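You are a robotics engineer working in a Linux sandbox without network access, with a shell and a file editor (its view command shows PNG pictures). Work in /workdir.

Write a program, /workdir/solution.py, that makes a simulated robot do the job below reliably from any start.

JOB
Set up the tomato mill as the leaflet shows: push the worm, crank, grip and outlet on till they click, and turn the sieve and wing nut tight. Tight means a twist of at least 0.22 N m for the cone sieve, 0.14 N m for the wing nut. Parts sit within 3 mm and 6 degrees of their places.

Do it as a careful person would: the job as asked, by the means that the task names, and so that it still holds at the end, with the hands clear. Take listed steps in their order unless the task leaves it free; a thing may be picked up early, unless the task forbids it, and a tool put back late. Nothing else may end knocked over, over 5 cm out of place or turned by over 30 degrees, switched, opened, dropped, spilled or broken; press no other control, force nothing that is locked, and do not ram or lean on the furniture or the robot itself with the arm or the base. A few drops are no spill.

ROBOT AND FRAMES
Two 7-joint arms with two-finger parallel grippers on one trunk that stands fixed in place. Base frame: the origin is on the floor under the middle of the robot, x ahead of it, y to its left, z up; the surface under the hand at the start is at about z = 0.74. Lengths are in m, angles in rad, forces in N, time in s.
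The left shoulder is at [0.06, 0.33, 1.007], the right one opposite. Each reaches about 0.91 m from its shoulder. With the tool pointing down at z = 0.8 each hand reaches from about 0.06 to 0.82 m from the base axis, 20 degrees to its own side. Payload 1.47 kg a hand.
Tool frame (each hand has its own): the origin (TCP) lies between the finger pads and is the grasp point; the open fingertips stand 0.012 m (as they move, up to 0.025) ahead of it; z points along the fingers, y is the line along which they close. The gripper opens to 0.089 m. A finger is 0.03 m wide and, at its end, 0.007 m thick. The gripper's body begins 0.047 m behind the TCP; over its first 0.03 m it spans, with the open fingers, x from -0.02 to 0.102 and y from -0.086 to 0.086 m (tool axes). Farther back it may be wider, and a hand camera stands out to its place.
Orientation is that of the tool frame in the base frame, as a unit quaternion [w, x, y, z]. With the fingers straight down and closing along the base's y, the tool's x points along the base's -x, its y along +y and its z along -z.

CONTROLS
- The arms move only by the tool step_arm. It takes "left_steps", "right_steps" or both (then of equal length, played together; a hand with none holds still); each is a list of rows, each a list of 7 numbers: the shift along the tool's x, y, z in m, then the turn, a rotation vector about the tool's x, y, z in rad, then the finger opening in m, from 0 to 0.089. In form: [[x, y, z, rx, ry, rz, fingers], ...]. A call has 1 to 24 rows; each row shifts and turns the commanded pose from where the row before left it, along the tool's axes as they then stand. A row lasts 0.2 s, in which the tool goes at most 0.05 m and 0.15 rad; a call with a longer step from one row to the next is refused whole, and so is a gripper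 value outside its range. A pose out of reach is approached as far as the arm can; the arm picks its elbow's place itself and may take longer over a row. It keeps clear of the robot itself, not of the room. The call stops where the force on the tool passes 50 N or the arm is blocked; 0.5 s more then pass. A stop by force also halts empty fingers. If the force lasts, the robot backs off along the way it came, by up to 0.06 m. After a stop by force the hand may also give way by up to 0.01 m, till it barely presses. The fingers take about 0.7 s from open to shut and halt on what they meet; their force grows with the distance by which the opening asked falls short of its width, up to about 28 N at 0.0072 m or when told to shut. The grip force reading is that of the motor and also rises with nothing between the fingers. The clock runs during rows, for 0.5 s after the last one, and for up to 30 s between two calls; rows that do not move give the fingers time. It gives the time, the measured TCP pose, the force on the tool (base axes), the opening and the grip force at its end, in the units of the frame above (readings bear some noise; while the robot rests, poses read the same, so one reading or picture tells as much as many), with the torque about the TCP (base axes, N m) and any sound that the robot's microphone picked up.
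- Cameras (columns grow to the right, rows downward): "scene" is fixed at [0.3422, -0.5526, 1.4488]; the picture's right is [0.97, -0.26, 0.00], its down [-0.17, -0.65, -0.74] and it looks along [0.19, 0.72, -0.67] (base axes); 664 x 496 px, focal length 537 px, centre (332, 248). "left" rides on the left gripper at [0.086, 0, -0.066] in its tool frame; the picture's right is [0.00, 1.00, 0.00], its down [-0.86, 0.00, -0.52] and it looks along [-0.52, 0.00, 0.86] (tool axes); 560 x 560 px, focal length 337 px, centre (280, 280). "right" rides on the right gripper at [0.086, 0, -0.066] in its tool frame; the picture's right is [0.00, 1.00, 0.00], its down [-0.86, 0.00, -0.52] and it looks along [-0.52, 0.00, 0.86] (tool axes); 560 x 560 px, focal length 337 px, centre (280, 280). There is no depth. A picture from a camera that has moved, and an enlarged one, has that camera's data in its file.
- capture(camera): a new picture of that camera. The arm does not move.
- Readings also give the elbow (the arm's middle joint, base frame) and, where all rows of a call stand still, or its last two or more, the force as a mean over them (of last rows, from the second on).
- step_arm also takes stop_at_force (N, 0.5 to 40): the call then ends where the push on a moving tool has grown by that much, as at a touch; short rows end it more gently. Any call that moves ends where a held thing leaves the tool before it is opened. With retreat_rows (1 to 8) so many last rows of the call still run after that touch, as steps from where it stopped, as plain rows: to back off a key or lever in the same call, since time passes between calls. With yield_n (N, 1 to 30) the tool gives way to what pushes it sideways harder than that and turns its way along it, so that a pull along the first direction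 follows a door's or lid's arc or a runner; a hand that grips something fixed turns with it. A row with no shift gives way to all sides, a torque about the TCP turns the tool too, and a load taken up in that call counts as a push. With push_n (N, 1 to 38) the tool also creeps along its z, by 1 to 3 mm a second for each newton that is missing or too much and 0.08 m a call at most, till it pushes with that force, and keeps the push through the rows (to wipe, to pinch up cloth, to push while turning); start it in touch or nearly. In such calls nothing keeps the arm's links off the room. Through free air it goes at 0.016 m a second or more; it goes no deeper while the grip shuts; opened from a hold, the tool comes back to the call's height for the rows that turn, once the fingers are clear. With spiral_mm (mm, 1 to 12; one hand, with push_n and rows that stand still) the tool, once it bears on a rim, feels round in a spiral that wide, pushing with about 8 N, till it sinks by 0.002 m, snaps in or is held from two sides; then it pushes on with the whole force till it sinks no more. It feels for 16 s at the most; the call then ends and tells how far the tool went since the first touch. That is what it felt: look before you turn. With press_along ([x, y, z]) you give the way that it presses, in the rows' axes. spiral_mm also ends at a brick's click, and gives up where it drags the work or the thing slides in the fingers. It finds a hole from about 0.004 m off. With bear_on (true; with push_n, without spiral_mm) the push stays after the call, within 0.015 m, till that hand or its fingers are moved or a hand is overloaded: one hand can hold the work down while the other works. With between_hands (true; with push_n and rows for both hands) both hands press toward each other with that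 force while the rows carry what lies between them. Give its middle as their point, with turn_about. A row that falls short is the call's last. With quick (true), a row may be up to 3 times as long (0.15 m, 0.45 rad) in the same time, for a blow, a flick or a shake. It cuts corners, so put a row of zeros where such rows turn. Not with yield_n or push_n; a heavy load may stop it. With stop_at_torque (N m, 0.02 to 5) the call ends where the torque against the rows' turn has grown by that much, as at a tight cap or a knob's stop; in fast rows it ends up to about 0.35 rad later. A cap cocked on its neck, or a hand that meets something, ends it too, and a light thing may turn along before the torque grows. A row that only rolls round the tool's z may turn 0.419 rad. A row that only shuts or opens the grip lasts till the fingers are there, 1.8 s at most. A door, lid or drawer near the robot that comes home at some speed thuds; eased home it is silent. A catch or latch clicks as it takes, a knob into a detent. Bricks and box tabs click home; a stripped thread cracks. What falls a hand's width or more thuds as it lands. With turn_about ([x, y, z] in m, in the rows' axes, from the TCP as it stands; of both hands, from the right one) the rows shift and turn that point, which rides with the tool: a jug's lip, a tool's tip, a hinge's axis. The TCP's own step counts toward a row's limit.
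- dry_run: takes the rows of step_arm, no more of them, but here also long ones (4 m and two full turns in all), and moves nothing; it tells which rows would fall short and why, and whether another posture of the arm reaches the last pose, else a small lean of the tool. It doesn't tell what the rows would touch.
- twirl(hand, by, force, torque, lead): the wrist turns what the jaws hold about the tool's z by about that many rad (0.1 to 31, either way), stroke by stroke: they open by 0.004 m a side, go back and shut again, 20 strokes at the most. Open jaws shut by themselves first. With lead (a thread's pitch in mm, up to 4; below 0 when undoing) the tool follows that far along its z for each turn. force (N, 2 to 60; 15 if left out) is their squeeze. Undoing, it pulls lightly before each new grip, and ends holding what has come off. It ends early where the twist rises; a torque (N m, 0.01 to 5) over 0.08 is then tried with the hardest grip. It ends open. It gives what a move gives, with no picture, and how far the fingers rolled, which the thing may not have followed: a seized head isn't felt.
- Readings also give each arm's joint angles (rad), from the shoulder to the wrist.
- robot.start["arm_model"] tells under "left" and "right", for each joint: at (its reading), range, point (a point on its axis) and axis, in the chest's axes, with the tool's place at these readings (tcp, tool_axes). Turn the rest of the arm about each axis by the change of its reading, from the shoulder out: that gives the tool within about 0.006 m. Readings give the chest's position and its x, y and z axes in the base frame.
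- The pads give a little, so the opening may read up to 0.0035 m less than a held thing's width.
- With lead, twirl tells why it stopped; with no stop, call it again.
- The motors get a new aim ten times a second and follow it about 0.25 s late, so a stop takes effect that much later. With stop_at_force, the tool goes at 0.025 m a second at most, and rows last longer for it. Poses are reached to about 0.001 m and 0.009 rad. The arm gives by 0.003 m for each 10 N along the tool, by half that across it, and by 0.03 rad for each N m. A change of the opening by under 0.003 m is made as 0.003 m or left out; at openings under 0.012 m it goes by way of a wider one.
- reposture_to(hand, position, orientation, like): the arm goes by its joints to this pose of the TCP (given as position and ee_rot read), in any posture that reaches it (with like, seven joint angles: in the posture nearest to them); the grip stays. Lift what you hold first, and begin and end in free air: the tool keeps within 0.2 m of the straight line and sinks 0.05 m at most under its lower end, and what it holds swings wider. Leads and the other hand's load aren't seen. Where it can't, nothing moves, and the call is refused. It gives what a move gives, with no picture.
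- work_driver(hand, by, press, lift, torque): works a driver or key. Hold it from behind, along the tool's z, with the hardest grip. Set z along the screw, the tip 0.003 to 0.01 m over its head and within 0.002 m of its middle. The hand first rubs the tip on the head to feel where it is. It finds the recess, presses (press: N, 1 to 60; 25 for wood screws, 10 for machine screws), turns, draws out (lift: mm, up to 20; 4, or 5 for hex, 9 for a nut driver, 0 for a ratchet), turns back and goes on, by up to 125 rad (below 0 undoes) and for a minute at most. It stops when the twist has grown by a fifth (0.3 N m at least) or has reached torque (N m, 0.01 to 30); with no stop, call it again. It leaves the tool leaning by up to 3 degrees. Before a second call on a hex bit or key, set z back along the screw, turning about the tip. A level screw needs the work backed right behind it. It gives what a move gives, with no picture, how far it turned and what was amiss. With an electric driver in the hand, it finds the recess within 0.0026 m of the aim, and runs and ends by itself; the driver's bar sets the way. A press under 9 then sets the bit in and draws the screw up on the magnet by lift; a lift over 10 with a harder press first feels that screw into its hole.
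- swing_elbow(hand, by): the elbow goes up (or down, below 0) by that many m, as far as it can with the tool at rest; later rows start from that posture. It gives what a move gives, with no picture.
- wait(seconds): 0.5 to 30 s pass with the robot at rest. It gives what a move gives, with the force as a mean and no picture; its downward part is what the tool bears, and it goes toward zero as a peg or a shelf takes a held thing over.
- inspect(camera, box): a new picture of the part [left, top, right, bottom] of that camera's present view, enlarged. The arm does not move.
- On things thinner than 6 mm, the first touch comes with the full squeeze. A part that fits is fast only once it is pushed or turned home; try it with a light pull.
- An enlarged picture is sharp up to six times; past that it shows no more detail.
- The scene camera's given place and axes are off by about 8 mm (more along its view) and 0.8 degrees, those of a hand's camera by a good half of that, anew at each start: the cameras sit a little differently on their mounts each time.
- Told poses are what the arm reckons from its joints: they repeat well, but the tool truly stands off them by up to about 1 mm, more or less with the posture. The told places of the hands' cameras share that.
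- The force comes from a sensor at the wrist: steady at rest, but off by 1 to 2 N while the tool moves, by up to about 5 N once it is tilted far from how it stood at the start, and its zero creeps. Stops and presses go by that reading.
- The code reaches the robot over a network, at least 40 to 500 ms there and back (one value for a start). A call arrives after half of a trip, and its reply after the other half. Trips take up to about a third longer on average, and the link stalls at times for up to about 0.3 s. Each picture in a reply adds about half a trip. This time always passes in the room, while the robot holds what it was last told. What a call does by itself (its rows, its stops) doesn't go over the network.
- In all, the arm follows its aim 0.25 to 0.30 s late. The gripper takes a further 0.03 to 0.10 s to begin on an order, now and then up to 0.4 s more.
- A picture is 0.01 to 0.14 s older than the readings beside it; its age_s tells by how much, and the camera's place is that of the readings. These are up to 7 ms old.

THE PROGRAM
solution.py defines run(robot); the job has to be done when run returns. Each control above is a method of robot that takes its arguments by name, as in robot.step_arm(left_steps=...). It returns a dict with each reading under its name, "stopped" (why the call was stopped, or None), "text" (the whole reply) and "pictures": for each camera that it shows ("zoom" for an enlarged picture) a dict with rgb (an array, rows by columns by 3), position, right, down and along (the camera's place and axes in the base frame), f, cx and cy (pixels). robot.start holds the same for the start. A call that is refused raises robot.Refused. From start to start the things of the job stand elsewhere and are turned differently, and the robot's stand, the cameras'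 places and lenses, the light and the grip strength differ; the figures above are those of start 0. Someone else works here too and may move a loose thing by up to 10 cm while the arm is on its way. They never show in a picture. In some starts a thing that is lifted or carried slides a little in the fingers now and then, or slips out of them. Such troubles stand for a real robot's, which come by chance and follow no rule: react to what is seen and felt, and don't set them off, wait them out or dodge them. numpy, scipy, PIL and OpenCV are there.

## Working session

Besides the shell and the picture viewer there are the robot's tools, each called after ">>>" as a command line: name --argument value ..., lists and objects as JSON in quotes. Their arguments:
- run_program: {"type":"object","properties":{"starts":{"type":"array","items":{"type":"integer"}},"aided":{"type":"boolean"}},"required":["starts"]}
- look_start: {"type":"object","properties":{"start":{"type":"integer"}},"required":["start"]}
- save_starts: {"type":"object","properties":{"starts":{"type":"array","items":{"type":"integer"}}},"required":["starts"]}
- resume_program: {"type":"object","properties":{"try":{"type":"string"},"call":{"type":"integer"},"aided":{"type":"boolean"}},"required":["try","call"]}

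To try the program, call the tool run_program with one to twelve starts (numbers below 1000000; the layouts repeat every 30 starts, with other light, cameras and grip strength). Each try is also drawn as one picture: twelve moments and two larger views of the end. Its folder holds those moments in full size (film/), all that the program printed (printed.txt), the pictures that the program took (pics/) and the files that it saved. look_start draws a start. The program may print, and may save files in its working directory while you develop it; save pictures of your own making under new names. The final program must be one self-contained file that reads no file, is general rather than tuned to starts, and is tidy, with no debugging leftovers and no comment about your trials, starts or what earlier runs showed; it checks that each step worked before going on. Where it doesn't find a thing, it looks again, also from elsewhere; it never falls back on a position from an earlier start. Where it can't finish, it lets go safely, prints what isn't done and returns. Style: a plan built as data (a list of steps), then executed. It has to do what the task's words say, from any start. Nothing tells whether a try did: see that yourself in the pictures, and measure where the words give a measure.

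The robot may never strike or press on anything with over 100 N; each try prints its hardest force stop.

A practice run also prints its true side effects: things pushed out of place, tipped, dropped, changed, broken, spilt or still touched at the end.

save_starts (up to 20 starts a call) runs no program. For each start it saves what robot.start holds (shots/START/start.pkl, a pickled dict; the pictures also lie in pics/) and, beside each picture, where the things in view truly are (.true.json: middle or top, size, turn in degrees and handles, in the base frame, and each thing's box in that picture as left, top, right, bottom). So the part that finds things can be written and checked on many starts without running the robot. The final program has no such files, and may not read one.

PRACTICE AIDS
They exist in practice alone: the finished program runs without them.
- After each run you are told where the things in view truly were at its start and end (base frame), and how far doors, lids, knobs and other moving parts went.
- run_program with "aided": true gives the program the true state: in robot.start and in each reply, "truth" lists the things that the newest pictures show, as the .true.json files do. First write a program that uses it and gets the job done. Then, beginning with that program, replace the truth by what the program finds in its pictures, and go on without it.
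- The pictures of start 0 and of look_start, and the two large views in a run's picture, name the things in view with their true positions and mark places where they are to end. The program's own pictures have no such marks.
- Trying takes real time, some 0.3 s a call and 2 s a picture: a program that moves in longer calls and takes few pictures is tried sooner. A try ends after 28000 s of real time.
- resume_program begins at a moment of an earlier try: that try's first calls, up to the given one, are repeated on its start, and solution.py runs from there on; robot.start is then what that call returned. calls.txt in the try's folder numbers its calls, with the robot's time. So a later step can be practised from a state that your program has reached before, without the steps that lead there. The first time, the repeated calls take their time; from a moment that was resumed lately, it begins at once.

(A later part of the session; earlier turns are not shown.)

View /workdir/v/m1.png

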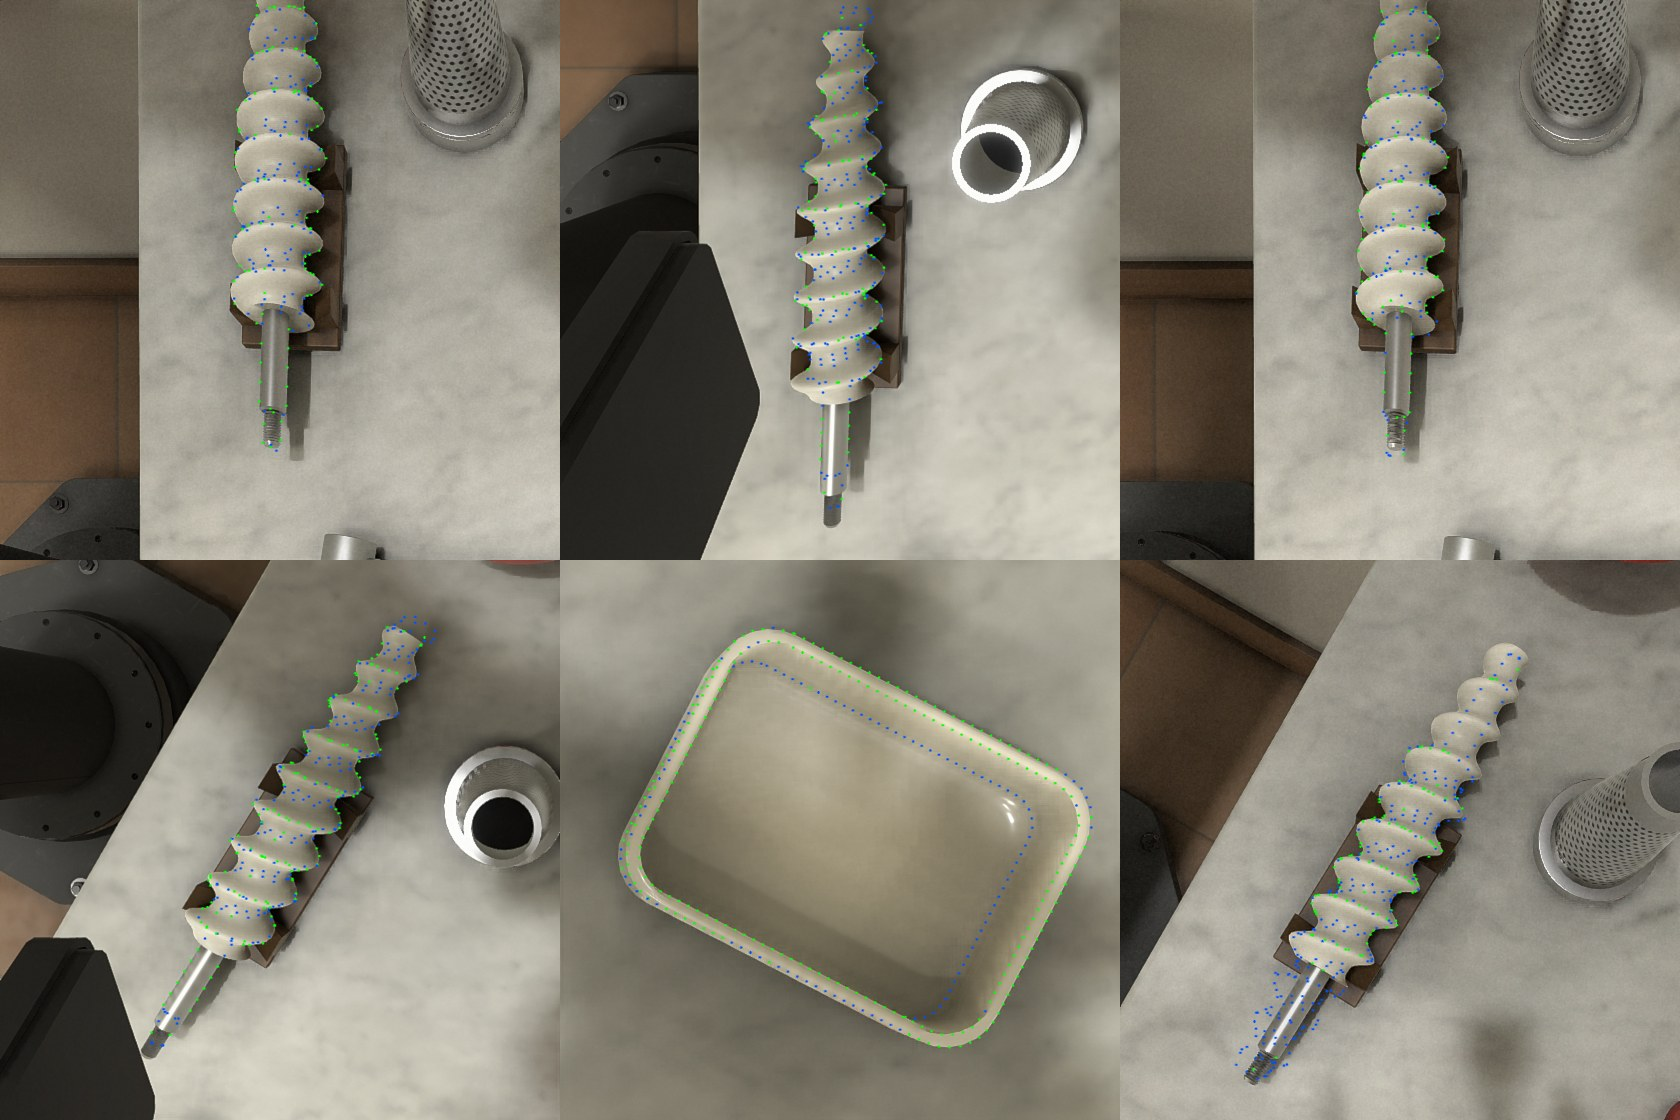

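```bash
cd /workdir && ls && wc -l src/* && cat mk.sh lg ed.py devtail.py e2.py
```

```text
__pycache__
armv.py
ba.py
c1.py
c2.py
c3.py
cal.pkl
d1.py
d2.py
d3.py
dev.py
devtail.py
df.py
dims.py
dv.py
e1.py
e2.py
ed.py
kin.py
lf.py
lg
lib0.py
mills.pkl
mk.sh
mont.py
ortho.py
pics
prof.py
ref0.pkl
runs
shots
solution.py
src
start0
surv.pkl
t1.py
t2.py
t3.py
t4.py
t5.py
t6.py
v
   13 src/00_head.py
   69 src/10_frames.py
  117 src/20_shapes.py
  117 src/25_parts.py
   32 src/27_hand.py
  146 src/30_fit.py
  162 src/32_find.py
   55 src/40_chain.py
  104 src/42_body.py
  124 src/44_room.py
   69 src/46_grasps.py
   96 src/50_rig.py
   96 src/55_bench.py
   98 src/60_look.py
 1298 total
#!/bin/bash
cd /workdir; cat src/[0-8]*.py devtail.py $1 > solution.py; python -m py_compile solution.py
#!/bin/bash
d=$(ls -d /workdir/runs/${1:-*}* | tail -1); echo $d; sed -e 's/[a-z]* joints allow a turn about the tool.s z of: \[[^]]*\]//' -e "s/{'seconds': 0.5}//" $d/log.txt | cut -c1-${2:-330}
def sub(f,*pairs):
    f='/workdir/'+f; s=open(f).read()
    for a,b in zip(pairs[::2],pairs[1::2]):
        assert s.count(a)==1,(f,s.count(a),a)
        s=s.replace(a,b)
    open(f,'w').write(s)
def span(f,a,b,new):
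    f='/workdir/'+f; s=open(f).read(); i=s.index(a); j=s.index(b,i+1) if b else len(s)
    open(f,'w').write(s[:i]+new+s[j:])
# ======== development harness
import sys,pickle,time,traceback,types
from PIL import Image
NC=[0]; T00=time.time()
def P(*a): print(f'[{NC[0]:3d}]',*a)
_call=Rig.call
def _logged(self,control,**kw):
    t=time.time()
    try: r=_call(self,control,**kw)
    except Setback as e: NC[0]+=1; P('REFUSED',e); raise
    NC[0]+=1
    if VERB and control not in('capture','inspect'):
        h=kw.get('hand') or next((h for h in HANDS if h+'_steps' in kw),None) or getattr(self,'_h','left'); self._h=h
        o={k:v for k,v in kw.items() if k not in('hand','position','orientation','like','left_steps','right_steps')}
        extra=''
        if 'like' in kw: extra='dq %.2f'%np.abs(self.joints(h)-kw['like']).max()
        snd=[l for l in r['text'].split('\n') if not l.startswith(('t:','left_','right_','chest','truth'))]
        print(f'    {NC[0]} t={r["t"]} {control} {h[0]} {o or ""} p={(self.tool(h)[:3,3]-ORG)*1000} F={self.force(h)} M={self.torque(h)} g={self.gap(h)*1000:.1f}/{r[h+"_gripper_force"]} {extra} {r["stopped"] or ""} {" | ".join(snd)[:400]}')
    return r
Rig.call=_logged
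VERB=True; ORG=np.zeros(3)
def draw(v,shape,T,im=None,things=(),n=400):
    im=v.rgb.copy() if im is None else im
    s=Sight(v,shape,lambda x:inverse(v.camera)@T,v.cover(things),n); _,px,n,c=s.trace(0); su=s.support(0)
    for p,k in zip(px,su): cv2.circle(im,tuple(np.round(p*16).astype(int).tolist()),10,(0,255,0) if k>0.4 else (0,80,255),-1,cv2.LINE_AA,4)
    return im
def saveim(im,name): Image.fromarray(im).save(f'{NC[0]:03d}_{name}.jpg',quality=88)
BYNAME={p.name:p for p in PARTS}
def snapshot(b,tag):
    shapes={id(v):k for k,v in globals().items() if isinstance(v,Shape)}
    r=b.rig
    pickle.dump(dict(n=NC[0],start=START[0],eyes={h:e.__dict__ for h,e in r.eyes.items()},asked=r.asked,trim=r.trim,readings={k:v for k,v in r.readings.items() if k!='pictures'},mill=b.mill,fixtures=[(shapes[id(s)],T) for s,T in b.fixtures],poses={p.name:T for p,T in b.poses.items()},held={h:(v[0].name,)+tuple(v[1:]) for h,v in b.held.items()},mounted=[p.name for p in getattr(b,'mounted',[])]),open(f'state_{NC[0]}.pkl','wb')); P('SNAPSHOT',tag,f'real {time.time()-T00:.0f}s cpu {time.process_time():.0f}s')
START=[None]
def begin(robot,state=None,cls=None):
    sys.stdout=open('log.txt','w',buffering=1); np.set_printoptions(precision=2,suppress=True,linewidth=220)
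    cls=cls or globals().get('Fitter',Lookout)
    if state is None:
        START[0]={k:v for k,v in robot.start.items()}; return cls(Rig(robot))
    S=pickle.load(open(state,'rb')); START[0]=S['start']; NC[0]=S['n']
    rig=Rig(types.SimpleNamespace(start=S['start'])); rig.robot=robot; [rig.eyes[h].__dict__.update(S['eyes'][h]) for h in HANDS]; rig.asked,rig.trim=S['asked'],S['trim']; rig.readings=S['readings']
    b=cls(rig); b.mill=S['mill']; b.fixtures=[(globals()[k],T) for k,T in S['fixtures']]; b.poses={BYNAME[k]:T for k,T in S['poses'].items()}; b.held={h:(BYNAME[v[0]],)+v[1:] for h,v in S['held'].items()}; b.mounted=[BYNAME[k] for k in S['mounted']]
    ORG[:]=b.mill[:3,3]
    return b
def rel(b,T,ref=np.eye(4)):
    R=b.mill@ref; return np.r_[(b.mill[:3,:3].T@(T[:3,3]-R[:3,3]))*1000,np.degrees(Rotation.from_matrix(T[:3,:3]@R[:3,:3].T).as_rotvec())]
_cl=Lookout.close_look
def _cl2(self,hand,part,guess):
    s,T=_cl(self,hand,part,guess); r=self.rig
    P('close_look',hand,part.name,round(float(s),2),(apply(T,part.shape.middle))*1000,'moved',np.array(apart(T,guess))*(1000,57.3))
    if 'zoom' in r.readings['pictures']: saveim(draw(View(r.readings['pictures']['zoom'],r.eyes[hand],r.gap(hand)),part.shape,T,things=self.things(part)),'look_'+part.name.replace(' ',''))
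    return s,T
Lookout.close_look=_cl2
def run(robot):
    b=begin(robot); b.survey(); P(untwist(b.mill)*1000,[(untwist(inverse(CAMERA)@e.mount)*1000,e.offset*1000) for e in b.rig.eyes.values()]); snapshot(b,'surveyed')
```

```bash
cd /workdir && cat src/00* src/10* src/20* src/25* src/27*
```

```text
"""Sets up the tomato mill in the order of its leaflet."""
import functools
import itertools
from dataclasses import dataclass, field

import cv2
import numpy as np
from scipy import ndimage
from scipy.sparse.csgraph import dijkstra
from scipy.spatial import cKDTree
from scipy.spatial.distance import cdist
from scipy.spatial.transform import Rotation

# ---------------------------------------------------------------- frames

X, Y, Z = np.eye(3)
MM = 0.001
TABLE = 0.74
HANDS = ("left", "right")


def unit(v):
    v = np.asarray(v, float)
    return v / np.maximum(np.linalg.norm(v, axis=-1, keepdims=True), 1e-12)


def pose(position=(0, 0, 0), rotation=np.eye(3)):
    T = np.eye(4)
    T[:3, :3], T[:3, 3] = rotation, position
    return T


def shift(x=0.0, y=0.0, z=0.0):
    return pose((x, y, z))


def turn(vector):
    return pose(rotation=cv2.Rodrigues(np.array(vector, float))[0])


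def aimed(position, z, x):
    """The pose whose z axis is z and whose x axis lies nearest to x."""
    z = unit(z)
    y = unit(np.cross(z, x))
    return pose(position, np.column_stack([np.cross(y, z), y, z]))


def inverse(T):
    return pose(-T[:3, :3].T @ T[:3, 3], T[:3, :3].T)


def apply(T, points):
    return np.asarray(points, float) @ T[:3, :3].T + T[:3, 3]


def twist(six):
    """The pose made of a shift (first three numbers) and a rotation vector."""
    return pose(six[:3]) @ turn(six[3:])


def untwist(T):
    return np.r_[T[:3, 3], Rotation.from_matrix(T[:3, :3]).as_rotvec()]


def apart(A, B):
    """Distance and angle between two poses."""
    step = untwist(inverse(A) @ B)
    return np.linalg.norm(step[:3]), np.linalg.norm(step[3:])


def between(A, B, step, angle):
    """Poses on the straight way from A (left out) to B."""
    distance, turned = apart(A, B)
    count = int(max(1, np.ceil(distance / step), np.ceil(turned / angle)))
    whole = untwist(inverse(A) @ B)
    return [A @ twist(whole * k / count) for k in range(1, count + 1)]


def angle_of(a, b):
    return np.arccos(np.clip(unit(a) @ unit(b), -1, 1))


# ---------------------------------------------------------------- shapes

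def lathe(profile, place=np.eye(4), sides=40):
    """Rings of a turned solid from (radius, height) pairs in mm, counter-clockwise round its section."""
    radius, height = np.array(profile, float).T[:, :, None] * MM
    angle = np.arange(sides) * 2 * np.pi / sides
    return apply(place, np.stack([radius * np.cos(angle), radius * np.sin(angle), height + 0 * angle], -1))


def prism(outline, low, high, place=np.eye(4)):
    """Rings of a counter-clockwise outline in mm, drawn out between two heights."""
    outline = np.array(outline, float)
    middle = outline * 0 + outline.mean(0)
    levels = ((middle, low), (outline, low), (outline, high), (middle, high))
    return apply(place, MM * np.array([np.c_[ring, np.full(len(ring), z)] for ring, z in levels]))


def rounded(half_x, half_y, radius, steps=5):
    corners = []
    for quarter, (sx, sy) in enumerate(((1, 1), (-1, 1), (-1, -1), (1, -1))):
        for angle in (quarter + np.linspace(0, 1, steps)) * np.pi / 2:
            corners.append((sx * (half_x - radius) + radius * np.cos(angle),
                            sy * (half_y - radius) + radius * np.sin(angle)))
    return np.array(corners)


class Shape:
    """A mesh made of stacks of rings. It tells which of its edges a camera sees."""

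    def __init__(self, *solids):
        edges, triangles = [], []
        for rings in solids:
            a, d = rings[:-1], rings[1:]
            b, c = np.roll(a, -1, 1), np.roll(d, -1, 1)
            normal = unit(np.cross(c - a, d - b) / MM ** 2)
            edges.append(np.stack([a, b, normal, np.roll(normal, 1, 0)], 2).reshape(-1, 4, 3))
            edges.append(np.stack([a, d, normal, np.roll(normal, 1, 1)], 2).reshape(-1, 4, 3))
            triangles += [np.stack(corners, 2).reshape(-1, 3, 3) for corners in ((a, b, c), (a, c, d))]
        edges, triangles = np.concatenate(edges), np.concatenate(triangles)
        edges = edges[np.linalg.norm(edges[:, 1] - edges[:, 0], axis=1) > 1e-7]
        self.start, self.end, self.side_a, self.side_b = edges.transpose(1, 0, 2)
        self.sharp = (self.side_a * self.side_b).sum(1) < 0.8
        normals = np.cross(triangles[:, 1] - triangles[:, 0], triangles[:, 2] - triangles[:, 0])
        area = np.linalg.norm(normals, axis=1) / 2
        real = area > 1e-12
        self.triangles, self.normals, self.areas = triangles[real], unit(normals[real]), area[real]
        self.corners = np.concatenate([rings.reshape(-1, 3) for rings in solids])
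        self.middle = (self.corners.min(0) + self.corners.max(0)) / 2
        self.radius = np.linalg.norm(self.corners - self.middle, axis=1).max()
        self.skin, self.dots = self.surface(int(self.areas.sum() / (2.5 * MM) ** 2)), self.surface(16)

    def front(self, T):
        """The triangles that face a camera, in the camera's frame; T is the shape's pose in it."""
        facing = ((inverse(T)[:3, 3] - self.triangles[:, 0]) * self.normals).sum(1) > 0
        return apply(T, self.triangles[facing])

    def outline(self, eye, count):
        """Points on the edges as seen from eye, hidden or not: edge, place on it, normal, is it a contour."""
        ray = unit((self.start + self.end) / 2 - eye)
        front_a, front_b = (self.side_a * ray).sum(1) < 0, (self.side_b * ray).sum(1) < 0
        contour = front_a != front_b
        across = np.cross(self.end - self.start, ray)
        length = np.linalg.norm(across, axis=1) * (contour | self.sharp & front_a)
        reached = np.cumsum(length)
        marks = (np.arange(count) + 0.5) * reached[-1] / count
        edge = np.searchsorted(reached, marks)
        outward = self.side_a[edge] + self.side_b[edge]
        outward -= ray[edge] * (outward * ray[edge]).sum(1, keepdims=True)
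        across = across[edge] * np.where((across[edge] * outward).sum(1, keepdims=True) < 0, -1, 1)
        normal = unit(np.where(self.sharp[edge, None], across, outward))
        return edge, 1 - (reached[edge] - marks) / length[edge], normal, contour[edge]

    def on_edges(self, edge, part):
        return self.start[edge] + part[:, None] * (self.end - self.start)[edge]

    def surface(self, count):
        """Points spread evenly over the surface."""
        reached = np.cumsum(self.areas)
        face = np.searchsorted(reached, (np.arange(count) + 0.5) * reached[-1] / count)
        weights = np.random.default_rng(0).dirichlet((1, 1, 1), count)
        return (self.triangles[face] * weights[:, :, None]).sum(1)

    def nearest(self):
        """A grid round the shape that holds the nearest surface point: its corner, its step, the grid."""
        step = max(0.0025, self.radius / 50)
        corner = self.corners.min(0) - 0.04
        grid = np.full((*((self.corners.max(0) + 0.04 - corner) / step).astype(int), 3), np.nan, np.float32)
        grid[tuple(((self.skin - corner) / step).astype(int).T)] = self.skin
        cells = ndimage.distance_transform_edt(np.isnan(grid[..., 0]), return_distances=False, return_indices=True)
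        return corner, step, grid[tuple(cells)]

    def distance(self, points):
        corner, step, grid = self.nearest
        cells = np.clip(((points - corner) / step).astype(int), 0, np.array(grid.shape[:3]) - 1)
        return np.linalg.norm(points - grid[tuple(cells.T)], axis=1) - 0.0005


def hidden(points, triangles, slack=1.2 * MM):
    """Which points lie behind one of the triangles; all in a camera's frame."""
    triangles = triangles[triangles[:, :, 2].min(1) > 0.01]
    spot = (points[:, :2] / points[:, 2:]).astype(np.float32)
    flat = (triangles[:, :, :2] / triangles[:, :, 2:]).astype(np.float32)
    low, high = flat.min(1), flat.max(1)
    point, face = np.nonzero((spot[:, :1] > low[:, 0]) & (spot[:, :1] < high[:, 0])
                             & (spot[:, 1:] > low[:, 1]) & (spot[:, 1:] < high[:, 1]))
    arms = flat[face] - spot[point, None]
    first, second = np.roll(arms, -1, 1), np.roll(arms, -2, 1)
    share = first[..., 0] * second[..., 1] - first[..., 1] * second[..., 0]
    inside = (share > 0).all(1) | (share < 0).all(1)
    point, face, share = point[inside], face[inside], share[inside]
    depth = share.sum(1) / (share / triangles[face, :, 2]).sum(1)
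    covered = np.zeros(len(points), bool)
    covered[point[depth < points[point, 2] - slack]] = True
    return covered


# ---------------------------------------------------------------- the mill and its parts
# The mill's frame lies where the axes of barrel and throat cross: y along the barrel to its mouth, z up.
# A part's frame has z along its axis; each part goes to its seat against its own z. Sizes are in mm.

AXIS_HEIGHT = 0.130
MILL = Shape(
    lathe([(6.4, -46), (14, -46), (14, -38), (26, -38), (26, -33), (28, -33), (28, -26), (26, -26), (26, 37.2),
           (28, 37.2), (28, 43), (26, 43), (26, 56), (21.2, 56), (21.2, -32), (6.4, -32), (6.4, -46)],
          aimed((0, 0, 0), Y, Z)),
    lathe([(17.6, 18), (22.5, 10), (22.5, 55), (19, 55), (17.6, 53), (17.6, 18)]),
    lathe([(0, -122.6), (26, -122.6), (14, -110), (12, -42), (16, -26), (0, -26)], shift(y=0.006)),
    prism(rounded(42.6, 39, 1.5, 3), -130, -122.6, shift(y=0.006)))
LEAFLET = Shape(prism([(0, -210), (2, -210), (2, 210), (0, 210)], 0, 297, shift(z=0.006) @ turn(Y * np.pi / 6)))
WORM_REST = Shape(prism(rounded(50, 24, 1, 2) - (11, 0), 0, 21))


def worm_shape():
    z = np.linspace(62, 233, 70)[:, None]
    round_it = np.arange(18) * 2 * np.pi / 18
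    angle = round_it + 2 * np.pi * (z - 62) / 20.07
    crest, core = np.interp(z, (147.5, 233), (20.7, 11.4)), np.interp(z, (147.5, 233), (12.4, 6.85))
    radius = core + (crest - core) * (0.5 + 0.5 * np.cos(round_it)) ** 1.82 * np.minimum(1, 0.3 + (z - 62) / 3.5)
    rings = np.stack([radius * np.cos(angle), radius * np.sin(angle), z + 0 * angle], -1) * MM
    return Shape(np.concatenate([rings[:1] * Z, rings, rings[-1:] * Z]),
                 lathe([(0, 0), (3.1, 0), (3.9, 0.8), (3.9, 16), (5.2, 16), (6, 16.8), (6, 62), (0, 62)], sides=24))


def crank_shape():
    return Shape(lathe([(6.3, 0), (12.5, 0), (12.5, 20), (6.3, 20), (6.3, 0)]),
                 prism([(10, -7.25), (80, -7.25), (80, 7.25), (10, 7.25)], 9, 15),
                 lathe([(0, 4.5), (12.5, 4.5), (12.5, 19.5), (4, 19.5), (4, 49.2), (3.2, 50), (0, 50)], shift(0.09)))


def nut_shape():
    wing = [(10, 4.5), (20.8, 11.5), (20.8, 23.5), (19.3, 25), (12.4, 25), (8.9, 14.3)]
    return Shape(lathe([(4.35, 0), (9.7, 0), (9.7, 14.5), (4.35, 14.5), (4.35, 0)]),
                 *[prism(wing, -1.8, 1.8, aimed((0, 0, 0), -side * Y, side * X)) for side in (1, -1)])


def dish_shape():
    levels = ((2, 0, 0), (2, 0, 1), (1, 1, 1), (0, 36, 1), (3.6, 36, 1), (4.6, 4, 1), (4.6, 4, 0))
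    return Shape(MM * np.array([np.c_[rounded(42.4 - inset, 57.3 - inset, 14.7 - inset) * width, np.full(20, z)]
                                for inset, z, width in levels]))


def turned_shape(*profile):
    return Shape(lathe(profile + profile[:1] * (profile[0][0] > 0)))


def dome(radius, top):
    """The rounded end of a wooden part."""
    return (radius, top - 6), (radius - 0.8, top - 3), (radius - 3, top - 0.8), (radius - 6, top), (0, top)


def seat(y, z, along, across=-Z):
    return aimed((0, y * MM, z * MM), along, across)


@dataclass(eq=False)
class Part:
    name: str
    shape: Shape
    colour: tuple       # red against green and green against blue, beside the counter's
    seat: np.ndarray    # its pose on the mill
    travel: float       # how far it slides to its seat
    sides: int          # how often it looks the same in a turn about its axis; 0 if it is round
    ups: tuple          # the directions that can point up where it rests, the usual one first


STEEL, WHITE, RED, WOOD = (-0.01, -0.01), (0.015, 0.04), (0.77, 0.08), (0.14, 0.21)
BRASS, GREEN = (0.105, 0.3), (-0.115, 0.12)
WORM = Part("worm", worm_shape(), WHITE, seat(-93, 0, Y), 0.149, 0, (X,))
BUSH = Part("bush", turned_shape((7.4, 0), (14, 0), (14, 10), (7.4, 10), (6.4, 9), (6.4, 1)),
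            BRASS, seat(-46, 0, -Y), 0.047, 0, (Z, X))
CRANK = Part("crank", crank_shape(), STEEL, seat(-56.3, 0, -Y), 0.037, 1, (Y, -Y, Z - 0.05 * X))
NUT = Part("wing nut", nut_shape(), STEEL, seat(-76.6, 0, -Y), 0.0165, 2, (Z, Y))
GRIP = Part("grip", turned_shape((0, 30), (4.3, 30), (4.3, 0), (10, 0), (12.5, 31), *dome(12.5, 57)),
            WOOD, seat(-77, -90, -Y), 0.0295, 0, (Z, X, -Z))
SIEVE = Part("sieve", turned_shape((26.4, 0), (29.7, 0), (29.7, 12), (24, 12), (24, 16), (14.8, 98), (14.5, 109),
                                   (11.8, 109), (21.2, 16), (21.2, 9), (26.4, 9)),
             STEEL, seat(47, 0, Y), 0.093, 0, (Z, X - 0.157 * Z))
OUTLET = Part("outlet", turned_shape((15.3, 0), (18.5, 0), (18.5, 21.5), (21, 38), (17.5, 38), (15.3, 21.5)),
              RED, seat(146.5, 0, Y), 0.010, 0, (Z, X + 0.066 * Z, -Z))
HOPPER = Part("hopper", turned_shape((14.4, 0), (17.2, 0), (17.2, 14), (20.5, 14), (61.3, 55.5), (61.3, 76),
                                     (58.3, 76), (58.3, 58), (22, 22), (14.4, 22)),
              RED, seat(0, 41, Z, X), 0.014, 0, (Z, X + 0.795 * Z, -Z))
PUSHER = Part("pusher", turned_shape((0, 0), (13.2, 0), (13.2, 27.5), (19, 27.5), (19, 35.5), (11, 35.5), (9, 68.5),
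                                     (14, 91), *dome(14, 113)),
              WOOD, seat(0, 35.5, Z, X), 0.082, 0, (Z, X - 0.07 * Z))
DISH = Part("dish", dish_shape(), WHITE, seat(102.7, -130, Z, Y), 0.0, 2, (Z,))
CUP = Part("cup", turned_shape((0, 0), (24.5, 0), (28, 45.5), (25, 45.5), (21.5, 3), (0, 3)),
           GREEN, seat(187.7, -130, Z, X), 0.0, 0, (Z, X + 0.077 * Z, -Z))
PARTS = (HOPPER, OUTLET, CUP, PUSHER, GRIP, BUSH, SIEVE, DISH, WORM, CRANK, NUT)


def resting(part, up, height=None):
    """The part's pose where it rests with its middle over the origin; its z axis leans toward x."""
    T = inverse(aimed((0, 0, 0), up, X if abs(unit(up)[2]) > 0.9 else Z))
    middle = apply(T, part.shape.middle)
    lift = -apply(T, part.shape.corners)[:, 2].min() if height is None else height - middle[2]
    return shift(-middle[0], -middle[1], TABLE + lift) @ T


def rests_of(part, usual):
    """The poses in which to look for a part: as it is laid out, or any way that it can come to lie."""
    lying = [resting(part, up) for up in part.ups[:1 if usual else None]]
    if part is WORM:
        lying = [resting(part, X, 0.026 if usual else 0.022)]
    rests = []
    for T in lying:
        upright = abs(T[2, 2]) > 0.99
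        sides = part.sides if upright else 1
        count = int(2 * np.pi * np.clip(part.shape.radius, 0.03, 0.06) / (0.007 * sides)) if sides else 1
        rests += [turn(Z * 2 * np.pi * k / (count * max(sides, 1))) @ T for k in range(count)]
    return rests


# ---------------------------------------------------------------- the gripper and its camera

CAMERA = aimed((0.0864, 0, -0.0667), (-0.517, 0, 0.856), Y)
OPEN = 0.089


def fingertip(gap):
    """How far the fingertips stand ahead of the TCP; they swing on 55 mm links."""
    return np.sqrt(0.055 ** 2 - (gap / 2 - 0.009) ** 2) - 0.03004


@functools.lru_cache(maxsize=None)
def fingers(gap):
    """Pads, plates and ribs of both fingers in the tool's frame."""
    solids = []
    for side in (1, -1):
        tip = aimed((0, side * gap / 2, fingertip(gap)), side * Y, -side * X)
        solids += [prism(rounded(14.75, 19, 3) - (0, 20.75), 0.2, 2.2, tip),
                   prism(rounded(16, 20, 4) - (0, 20.55), 2.2, 7.1, tip),
                   prism(rounded(8.2, 22, 5.8) - (0, 31), 7.1, 14, tip)]
    return Shape(*solids)


@functools.lru_cache(maxsize=None)
def knuckles(gap):
    """The rest of the gripper that its camera sees, drawn generously."""
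    y, z = gap / 2 / MM, fingertip(gap) / MM
    return Shape(prism(rounded(24, 86, 8), -100, -45),
                 *[prism(rounded(17, 14, 3) + (0, side * (y + 11)), -50, z - 38) for side in (1, -1)],
                 *[prism(rounded(12, 24, 3) + (0, side * (y + 20)), -50, z - 46) for side in (1, -1)])
```

```bash
cd /workdir && cat src/30* src/32*
```

```text
# ---------------------------------------------------------------- fitting shapes to pictures

def tones(rgb, blur):
    """Brightness, red against green and green against blue, as logarithms."""
    light = np.log(cv2.GaussianBlur(np.float32(rgb[..., :3]), (0, 0), blur) + 25)
    return light @ np.float32([[0.3, 1, 0], [0.5, -1, 1], [0.2, 0, -1]])


class Eye:
    """A hand's camera: its true seat on the hand, its arm's standing error, and its colour cast."""

    def __init__(self, picture):
        self.mount, self.offset = CAMERA, np.zeros(3)
        self.grey = np.median(tones(picture["rgb"], 2)[::8, ::8, 1:], (0, 1))
        self.f, self.centre, self.size = picture["f"], (picture["cx"], picture["cy"]), min(picture["rgb"].shape[:2])


class View:
    """A hand camera's picture, with the opening that its hand had."""

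    def __init__(self, picture, eye, gap):
        self.rgb, self.eye, self.gap = picture["rgb"], eye, gap
        self.told = aimed(picture["position"], picture["along"], picture["right"]) @ inverse(CAMERA)
        self.f, self.centre = picture["f"], np.array([picture["cx"], picture["cy"]]) - 0.5
        self.size = np.array(self.rgb.shape[1::-1])
        self.slopes = {}

    @property
    def tool(self):
        return pose(self.eye.offset) @ self.told

    @property
    def camera(self):
        return self.tool @ self.eye.mount

    def cover(self, things=()):
        """The triangles, in the camera's frame, of the gripper and of things given as (shape, pose)."""
        gripper = [(fingers(self.gap), self.tool), (knuckles(self.gap), self.tool)]
        return np.concatenate([shape.front(inverse(self.camera) @ T) for shape, T in gripper + list(things)])

    def project(self, points):
        return points[..., :2] / np.maximum(points[..., 2:], 0.005) * self.f + self.centre

    def shows(self, pixels, border=4):
        return ((pixels > border) & (pixels < self.size - 1 - border)).all(-1)

    def slope(self, blur):
        """Each pixel's edge as a vector across it, in units of a just noticeable edge."""
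        if blur not in self.slopes:
            soft = tones(self.rgb, blur)
            across, down = (cv2.Scharr(soft, -1, *order, scale=blur / 32) for order in ((1, 0), (0, 1)))
            lead = np.argmax(across ** 2 + down ** 2, -1)[..., None]
            slope = np.concatenate([np.take_along_axis(part, lead, -1) for part in (across, down)], -1)
            level = np.exp(soft[..., :1])
            slope *= level / cv2.GaussianBlur(level, (0, 0), 4 * blur)[..., None]
            self.slopes[blur] = slope / max(0.009, 2.5 * np.percentile(np.hypot(*slope[::4, ::4].T), 35))
        return self.slopes[blur]

    def edges_across(self, pixels, normals, reach):
        """Edges on the lines through the pixels along their normals: offsets and how clear each is."""
        step = max(0.7, reach / 14)
        offsets = np.arange(-int(reach / step) - 2, int(reach / step) + 3) * step
        slope, sideways = self.slope(2 ** int(np.clip(np.log2(step) + 0.5, 0, 3))), normals[:, ::-1] * [-1, 1]
        mean = 0
        for aside in (-2, 0, 2):
            spots = (pixels + aside * max(step, 1) * sideways)[:, None] + offsets[:, None] * normals[:, None]
            mean = mean + cv2.remap(slope, spots.astype(np.float32), None, cv2.INTER_CUBIC) / 3
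        strength = np.abs((mean * normals[:, None]).sum(-1))
        square_on = (strength ** 2 / ((mean ** 2).sum(-1) + 1e-9))[:, 1:-1]
        before, here, after = strength[:, :-2], strength[:, 1:-1], strength[:, 2:]
        peak = (here > before) & (here >= after)
        found = offsets[1:-1] + peak * 0.5 * step * (after - before) / np.maximum(2 * here - before - after, 1e-9)
        clear = peak * square_on ** 4 * here ** 2 / (here ** 2 + 1)
        return found, clear, np.sqrt(here / (here.max(1, keepdims=True) + 1e-9))


@dataclass
class Sight:
    """One shape in one picture. place gives its pose in the camera's frame for the numbers being fitted."""
    view: View
    shape: Shape
    place: object
    cover: np.ndarray
    count: int = 500

    def trace(self, x):
        """The edge points that the picture shows: points on the shape, pixels, normals, contour flags."""
        T = self.place(x)
        edge, part, normals, contour = self.shape.outline(inverse(T)[:3, 3], self.count)
        points = self.shape.on_edges(edge, part)
        seen = apply(T, points)
        pixels = self.view.project(seen)
        keep = np.flatnonzero(self.view.shows(pixels) & (seen[:, 2] > 0.02))
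        keep = keep[~hidden(seen[keep], np.concatenate([self.shape.front(T), self.cover]))]
        self.marks = edge[keep], part[keep]
        return points[keep], pixels[keep], unit((normals[keep] @ T[:3, :3].T)[:, :2]), contour[keep]

    def scale(self, x):
        """Pixels to the metre at the shape."""
        return self.view.f / max(apply(self.place(x), self.shape.middle)[2], 0.05)

    def support(self, x, tolerance=0.5 * MM):
        """For each edge point that should show, how well the picture bears it out (0 to 1)."""
        _, pixels, normals, _ = self.trace(x)
        if not len(pixels):
            return np.zeros(0)
        width = max(1.0, tolerance * self.scale(x))
        found, clear, _ = self.view.edges_across(pixels, normals, 2 * width)
        return (clear * np.exp(-0.5 * (found / width) ** 2)).max(1)


def fit(sights, spread, reaches, x=None):
    """Moves the numbers x, each expected within its spread, till the shapes' edges lie on those pictured.

    Gives the numbers and the share of the edges that the pictures bear out.
    """
    spread = np.asarray(spread, float)
    x = np.zeros(len(spread)) if x is None else np.array(x, float)
    for reach in reaches:
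        terms = []
        for sight in sights:
            points, pixels, normals, contour = sight.trace(x)
            if len(points) < 5:
                continue
            scale = sight.scale(x)
            moved = [sight.view.project(apply(sight.place(x + nudge), points)) for nudge in np.eye(len(x)) * 1e-6]
            J = ((np.array(moved) - pixels) * normals).sum(-1).T / 1e-6 * spread
            width = max(reach * MM * scale, 2.0)
            found, clear, rank = sight.view.edges_across(pixels, normals, width)
            trust = np.where(contour, 1.0, 0.5) / (1 + (0.4 * MM * scale) ** 2)
            terms.append((J, found, clear * rank, width, trust))
        step = np.zeros(len(x))
        for narrowing in np.geomspace(0.7, 0.25, 10):
            matrix, pull = np.eye(len(x)), -x / spread
            for J, found, clear, width, trust in terms:
                near = clear * np.exp(-0.5 * ((found - (J @ step)[:, None]) / (narrowing * width)) ** 2)
                total = near.sum(1)
                weight = trust / (total + 0.3)
                matrix += J.T @ (J * (weight * total)[:, None])
                pull += J.T @ (weight * (near * found).sum(1))
            step = np.linalg.solve(matrix, pull)
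        x += step * spread
    support = np.concatenate([sight.support(x) for sight in sights])
    return x, support.sum() / (len(support) + 10)


# ---------------------------------------------------------------- finding shapes

def nudged(T, x, about=(0, 0, 0)):
    """T shifted and turned along the base's axes by six numbers, about a point of its own."""
    pivot = apply(T, about)
    return pose(pivot + x[:3]) @ turn(x[3:6]) @ pose(-pivot) @ T


def likeness(view, colour):
    """How near each pixel's hue is to a colour (0 to 1); a paler or deeper shade counts for less."""
    colour = np.float32(colour)
    off = tones(view.rgb, 1.2)[..., 1:] - view.eye.grey - colour
    shade = (off @ colour / (colour @ colour + 0.001))[..., None] * colour
    return np.exp(-0.5 * ((off - 0.4 * shade) ** 2).sum(-1) / (0.035 + 0.12 * np.linalg.norm(colour)) ** 2)


class Chart:
    """A picture made ready for a search: how well each pixel suits an edge of each direction."""
    WAYS = 12

    def __init__(self, view, things):
        self.view = view
        free = np.ones(view.rgb.shape[:2], np.uint8)
        cover = view.cover(things)
        for triangle in view.project(cover[cover[:, :, 2].min(1) > 0.006]):
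            cv2.fillConvexPoly(free, np.round(triangle).astype(np.int32), 0)
        self.free = cv2.erode(free, np.ones((7, 7)), borderValue=0).astype(np.float32)
        slope = view.slope(1)
        size = (slope ** 2).sum(-1)
        self.edges = []
        for angle in np.arange(self.WAYS) * np.pi / self.WAYS:
            square_on = (slope @ np.float32([np.cos(angle), np.sin(angle)])) ** 2 / (size + 1e-9)
            near = cv2.GaussianBlur(cv2.dilate(square_on ** 6 * size / (size + 3), np.ones((3, 3))), (0, 0), 0.8)
            self.edges.append((near - 0.6 * cv2.GaussianBlur(near, (0, 0), 7)) * self.free)
        self.edges = np.array(self.edges)

    def pixels(self, points, shifts):
        """Flat pixel numbers of base-frame points for each shift over the counter: shifts by points."""
        to_camera = inverse(self.view.camera)
        seen, moved = apply(to_camera, points).astype(np.float32), (shifts @ to_camera[:3, :2].T).astype(np.float32)
        scale = self.view.f / np.maximum(seen[:, 2] + moved[:, 2:], 0.01)
        column, row = (np.clip((seen[:, k] + moved[:, k:k + 1]) * scale + float(self.view.centre[k] + 0.5),
                               0, int(self.view.size[k]) - 1).astype(np.int32) for k in (0, 1))
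        return row * int(self.view.size[0]) + column

    def votes(self, shape, T, shifts, hues):
        """For the shape at T, moved by each shift: how well the picture shows it, and how much could show."""
        local = inverse(self.view.camera) @ T
        edge, part, normals, _ = shape.outline(inverse(local)[:3, 3], 70)
        points, front = shape.on_edges(edge, part), shape.front(local)
        keep = ~hidden(apply(local, points), front)
        points, normals = points[keep], normals[keep] @ local[:3, :3].T
        way = np.round(np.arctan2(normals[:, 1], normals[:, 0]) * self.WAYS / np.pi).astype(int) % self.WAYS
        pixels = self.pixels(apply(T, points), shifts)
        votes = self.edges.ravel()[pixels + way * self.free.size].mean(1)
        if hues is not None:
            votes *= 0.15 + hues.ravel()[self.pixels(apply(T, shape.dots), shifts)].mean(1)
        return votes, self.free.ravel()[pixels].mean(1)


def sweep(charts, shape, rests, area, colour=None, count=4, step=0.003):
    """Tries the shape in each of its rests all over an area of the counter; gives the likeliest poses."""
    grid = np.stack(np.meshgrid(*[np.arange(low, high, step) for low, high in zip(*area)], indexing="ij"), -1)
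    spots = grid.reshape(-1, 2)
    hues = [None if colour is None else likeness(chart.view, colour) for chart in charts]
    middle, busy = apply(rests[0], shape.middle)[None], []
    for chart, hue in zip(charts, hues):
        marks = chart.edges.max(0) * (1 if hue is None else cv2.dilate(hue, np.ones((5, 5))))
        width = 2 * int(min(shape.radius, 0.04) * chart.view.f / (chart.view.camera[2, 3] - TABLE)) + 1
        busy.append(cv2.blur(marks, (width, width)).ravel()[chart.pixels(middle, spots)[:, 0]] > 0.04)
    worth = np.flatnonzero(np.any(busy, 0))
    _, patches = np.unique(np.floor(spots[worth] / 0.15), axis=0, return_inverse=True)
    best, which = np.zeros(len(spots)), np.zeros(len(spots), int)
    for patch in np.unique(patches):
        cells = worth[patches == patch]
        centre = spots[cells].mean(0)
        useful = [k for k in range(len(charts)) if busy[k][cells].any()]
        for number, rest in enumerate(rests):
            votes, seen = np.sum([charts[k].votes(shape, shift(*centre) @ rest, spots[cells] - centre, hues[k])
                                  for k in useful], 0)
            score = votes / (seen + 0.6)
            which[cells[score > best[cells]]] = number
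            best[cells] = np.maximum(best[cells], score)
    around = ndimage.maximum_filter(best.reshape(grid.shape[:2]), int(max(0.02, min(shape.radius, 0.06)) / step)).ravel()
    peaks = np.flatnonzero((best == around) & (best > 0.5 * best.max()))
    return [shift(*spots[k]) @ rests[which[k]] for k in peaks[np.argsort(-best[peaks])][:count]]


def settle(views, shape, T, spread, reaches, things=(), count=400, play=0.4 * MM):
    """The pose near T at which the shape fits the pictures, and the share of its edges that they bear out.

    Each picture's place may be off by play.
    """
    def place(view, k):
        to_camera = inverse(view.camera)
        return lambda x: to_camera @ pose(x[6 + 3 * k:9 + 3 * k]) @ nudged(T, x, shape.middle)

    sights = [Sight(view, shape, place(view, k), view.cover(things), count) for k, view in enumerate(views)]
    x, support = fit(sights, np.r_[spread, np.full(3 * len(views), play)], reaches)
    return nudged(T, x, shape.middle), support


def calibrate(eyes, views, mill, reaches):
    """Sets both eyes right by pictures of the mill and of their own fingers; gives the mill's pose."""
    def own_numbers(eye, x):
        return x[6 + 9 * eyes.index(eye):][:9]

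    def fingers_in(view):
        return lambda x: inverse(view.eye.mount @ twist(own_numbers(view.eye, x)[:6]))

    def mill_in(view, k):
        to_tool, to_camera = inverse(view.tool), fingers_in(view)
        return lambda x: (to_camera(x) @ to_tool @ pose(x[24 + 3 * k:][:3] - own_numbers(view.eye, x)[6:])
                          @ nudged(mill, x))

    sights = [Sight(view, MILL, mill_in(view, k), view.cover()) for k, view in enumerate(views)]
    own = [Sight(view, fingers(view.gap), fingers_in(view), knuckles(view.gap).front(inverse(view.eye.mount)))
           for view in views]
    spread = MM * np.r_[10, 10, 0.01, 0.01, 0.01, 10, np.tile((4, 4, 8, 10, 10, 10, 0.6, 0.6, 0.6), 2),
                        np.full(3 * len(views), 0.3)]
    x, _ = fit(own, spread, [reach / 2 for reach in reaches if reach > 2])
    x, _ = fit(sights + own, spread, reaches, x)
    for eye in eyes:
        eye.mount, eye.offset = eye.mount @ twist(own_numbers(eye, x)[:6]), eye.offset + own_numbers(eye, x)[6:]
    return nudged(mill, x)


def examine(views, part, guess, things, reaches):
    """Fits a resting part near a guess; gives a score from its edges and colour, and its pose."""
    fits = [settle(views, part.shape, start, freedom(part, start), reaches, things, 300)
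            for start in screwed_on(part, guess)]
    T, support = max(fits, key=lambda entry: entry[1])
    hues = []
    for view in views:
        dots = apply(inverse(view.camera) @ T, part.shape.dots)
        pixels = view.project(dots)
        column, row = pixels[view.shows(pixels) & ~hidden(dots, view.cover(things))].astype(int).T
        hues += list(likeness(view, part.colour)[row, column])
    return support * min(1, 0.3 + 1.4 * sum(hues) / (len(hues) + 1)), T


def candidates(views, part, things, area, usual):
    """Poses at which the pictures seem to show the part, with their scores, the best first."""
    guesses = sweep([Chart(view, things) for view in views], part.shape, rests_of(part, usual), area, part.colour)
    return sorted((examine(views, part, guess, things, (5, 3, 2)) for guess in guesses), key=lambda entry: -entry[0])


def screwed_on(part, T):
    """Poses that look much like T: the worm's flights fit again when it is screwed along."""
    if part is not WORM:
        return [T]
    return [T @ shift(z=0.02 * turns) @ turn(Z * 2 * np.pi * turns) for turns in np.arange(-1.2, 1.3, 0.3)]


def freedom(part, T):
    """How far a resting part may be from where it seems to be, in each of six ways."""
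    if abs(T[2, 2]) > 0.999:
        return 0.005, 0.005, 0.0003, 1e-4, 1e-4, 0.2 if part.sides else 1e-4
    lean = 0.03 if part in (WORM, CRANK) else 0.1
    return 0.005, 0.005, 0.002 if part is WORM else 0.0007, lean, lean, 0.2
```

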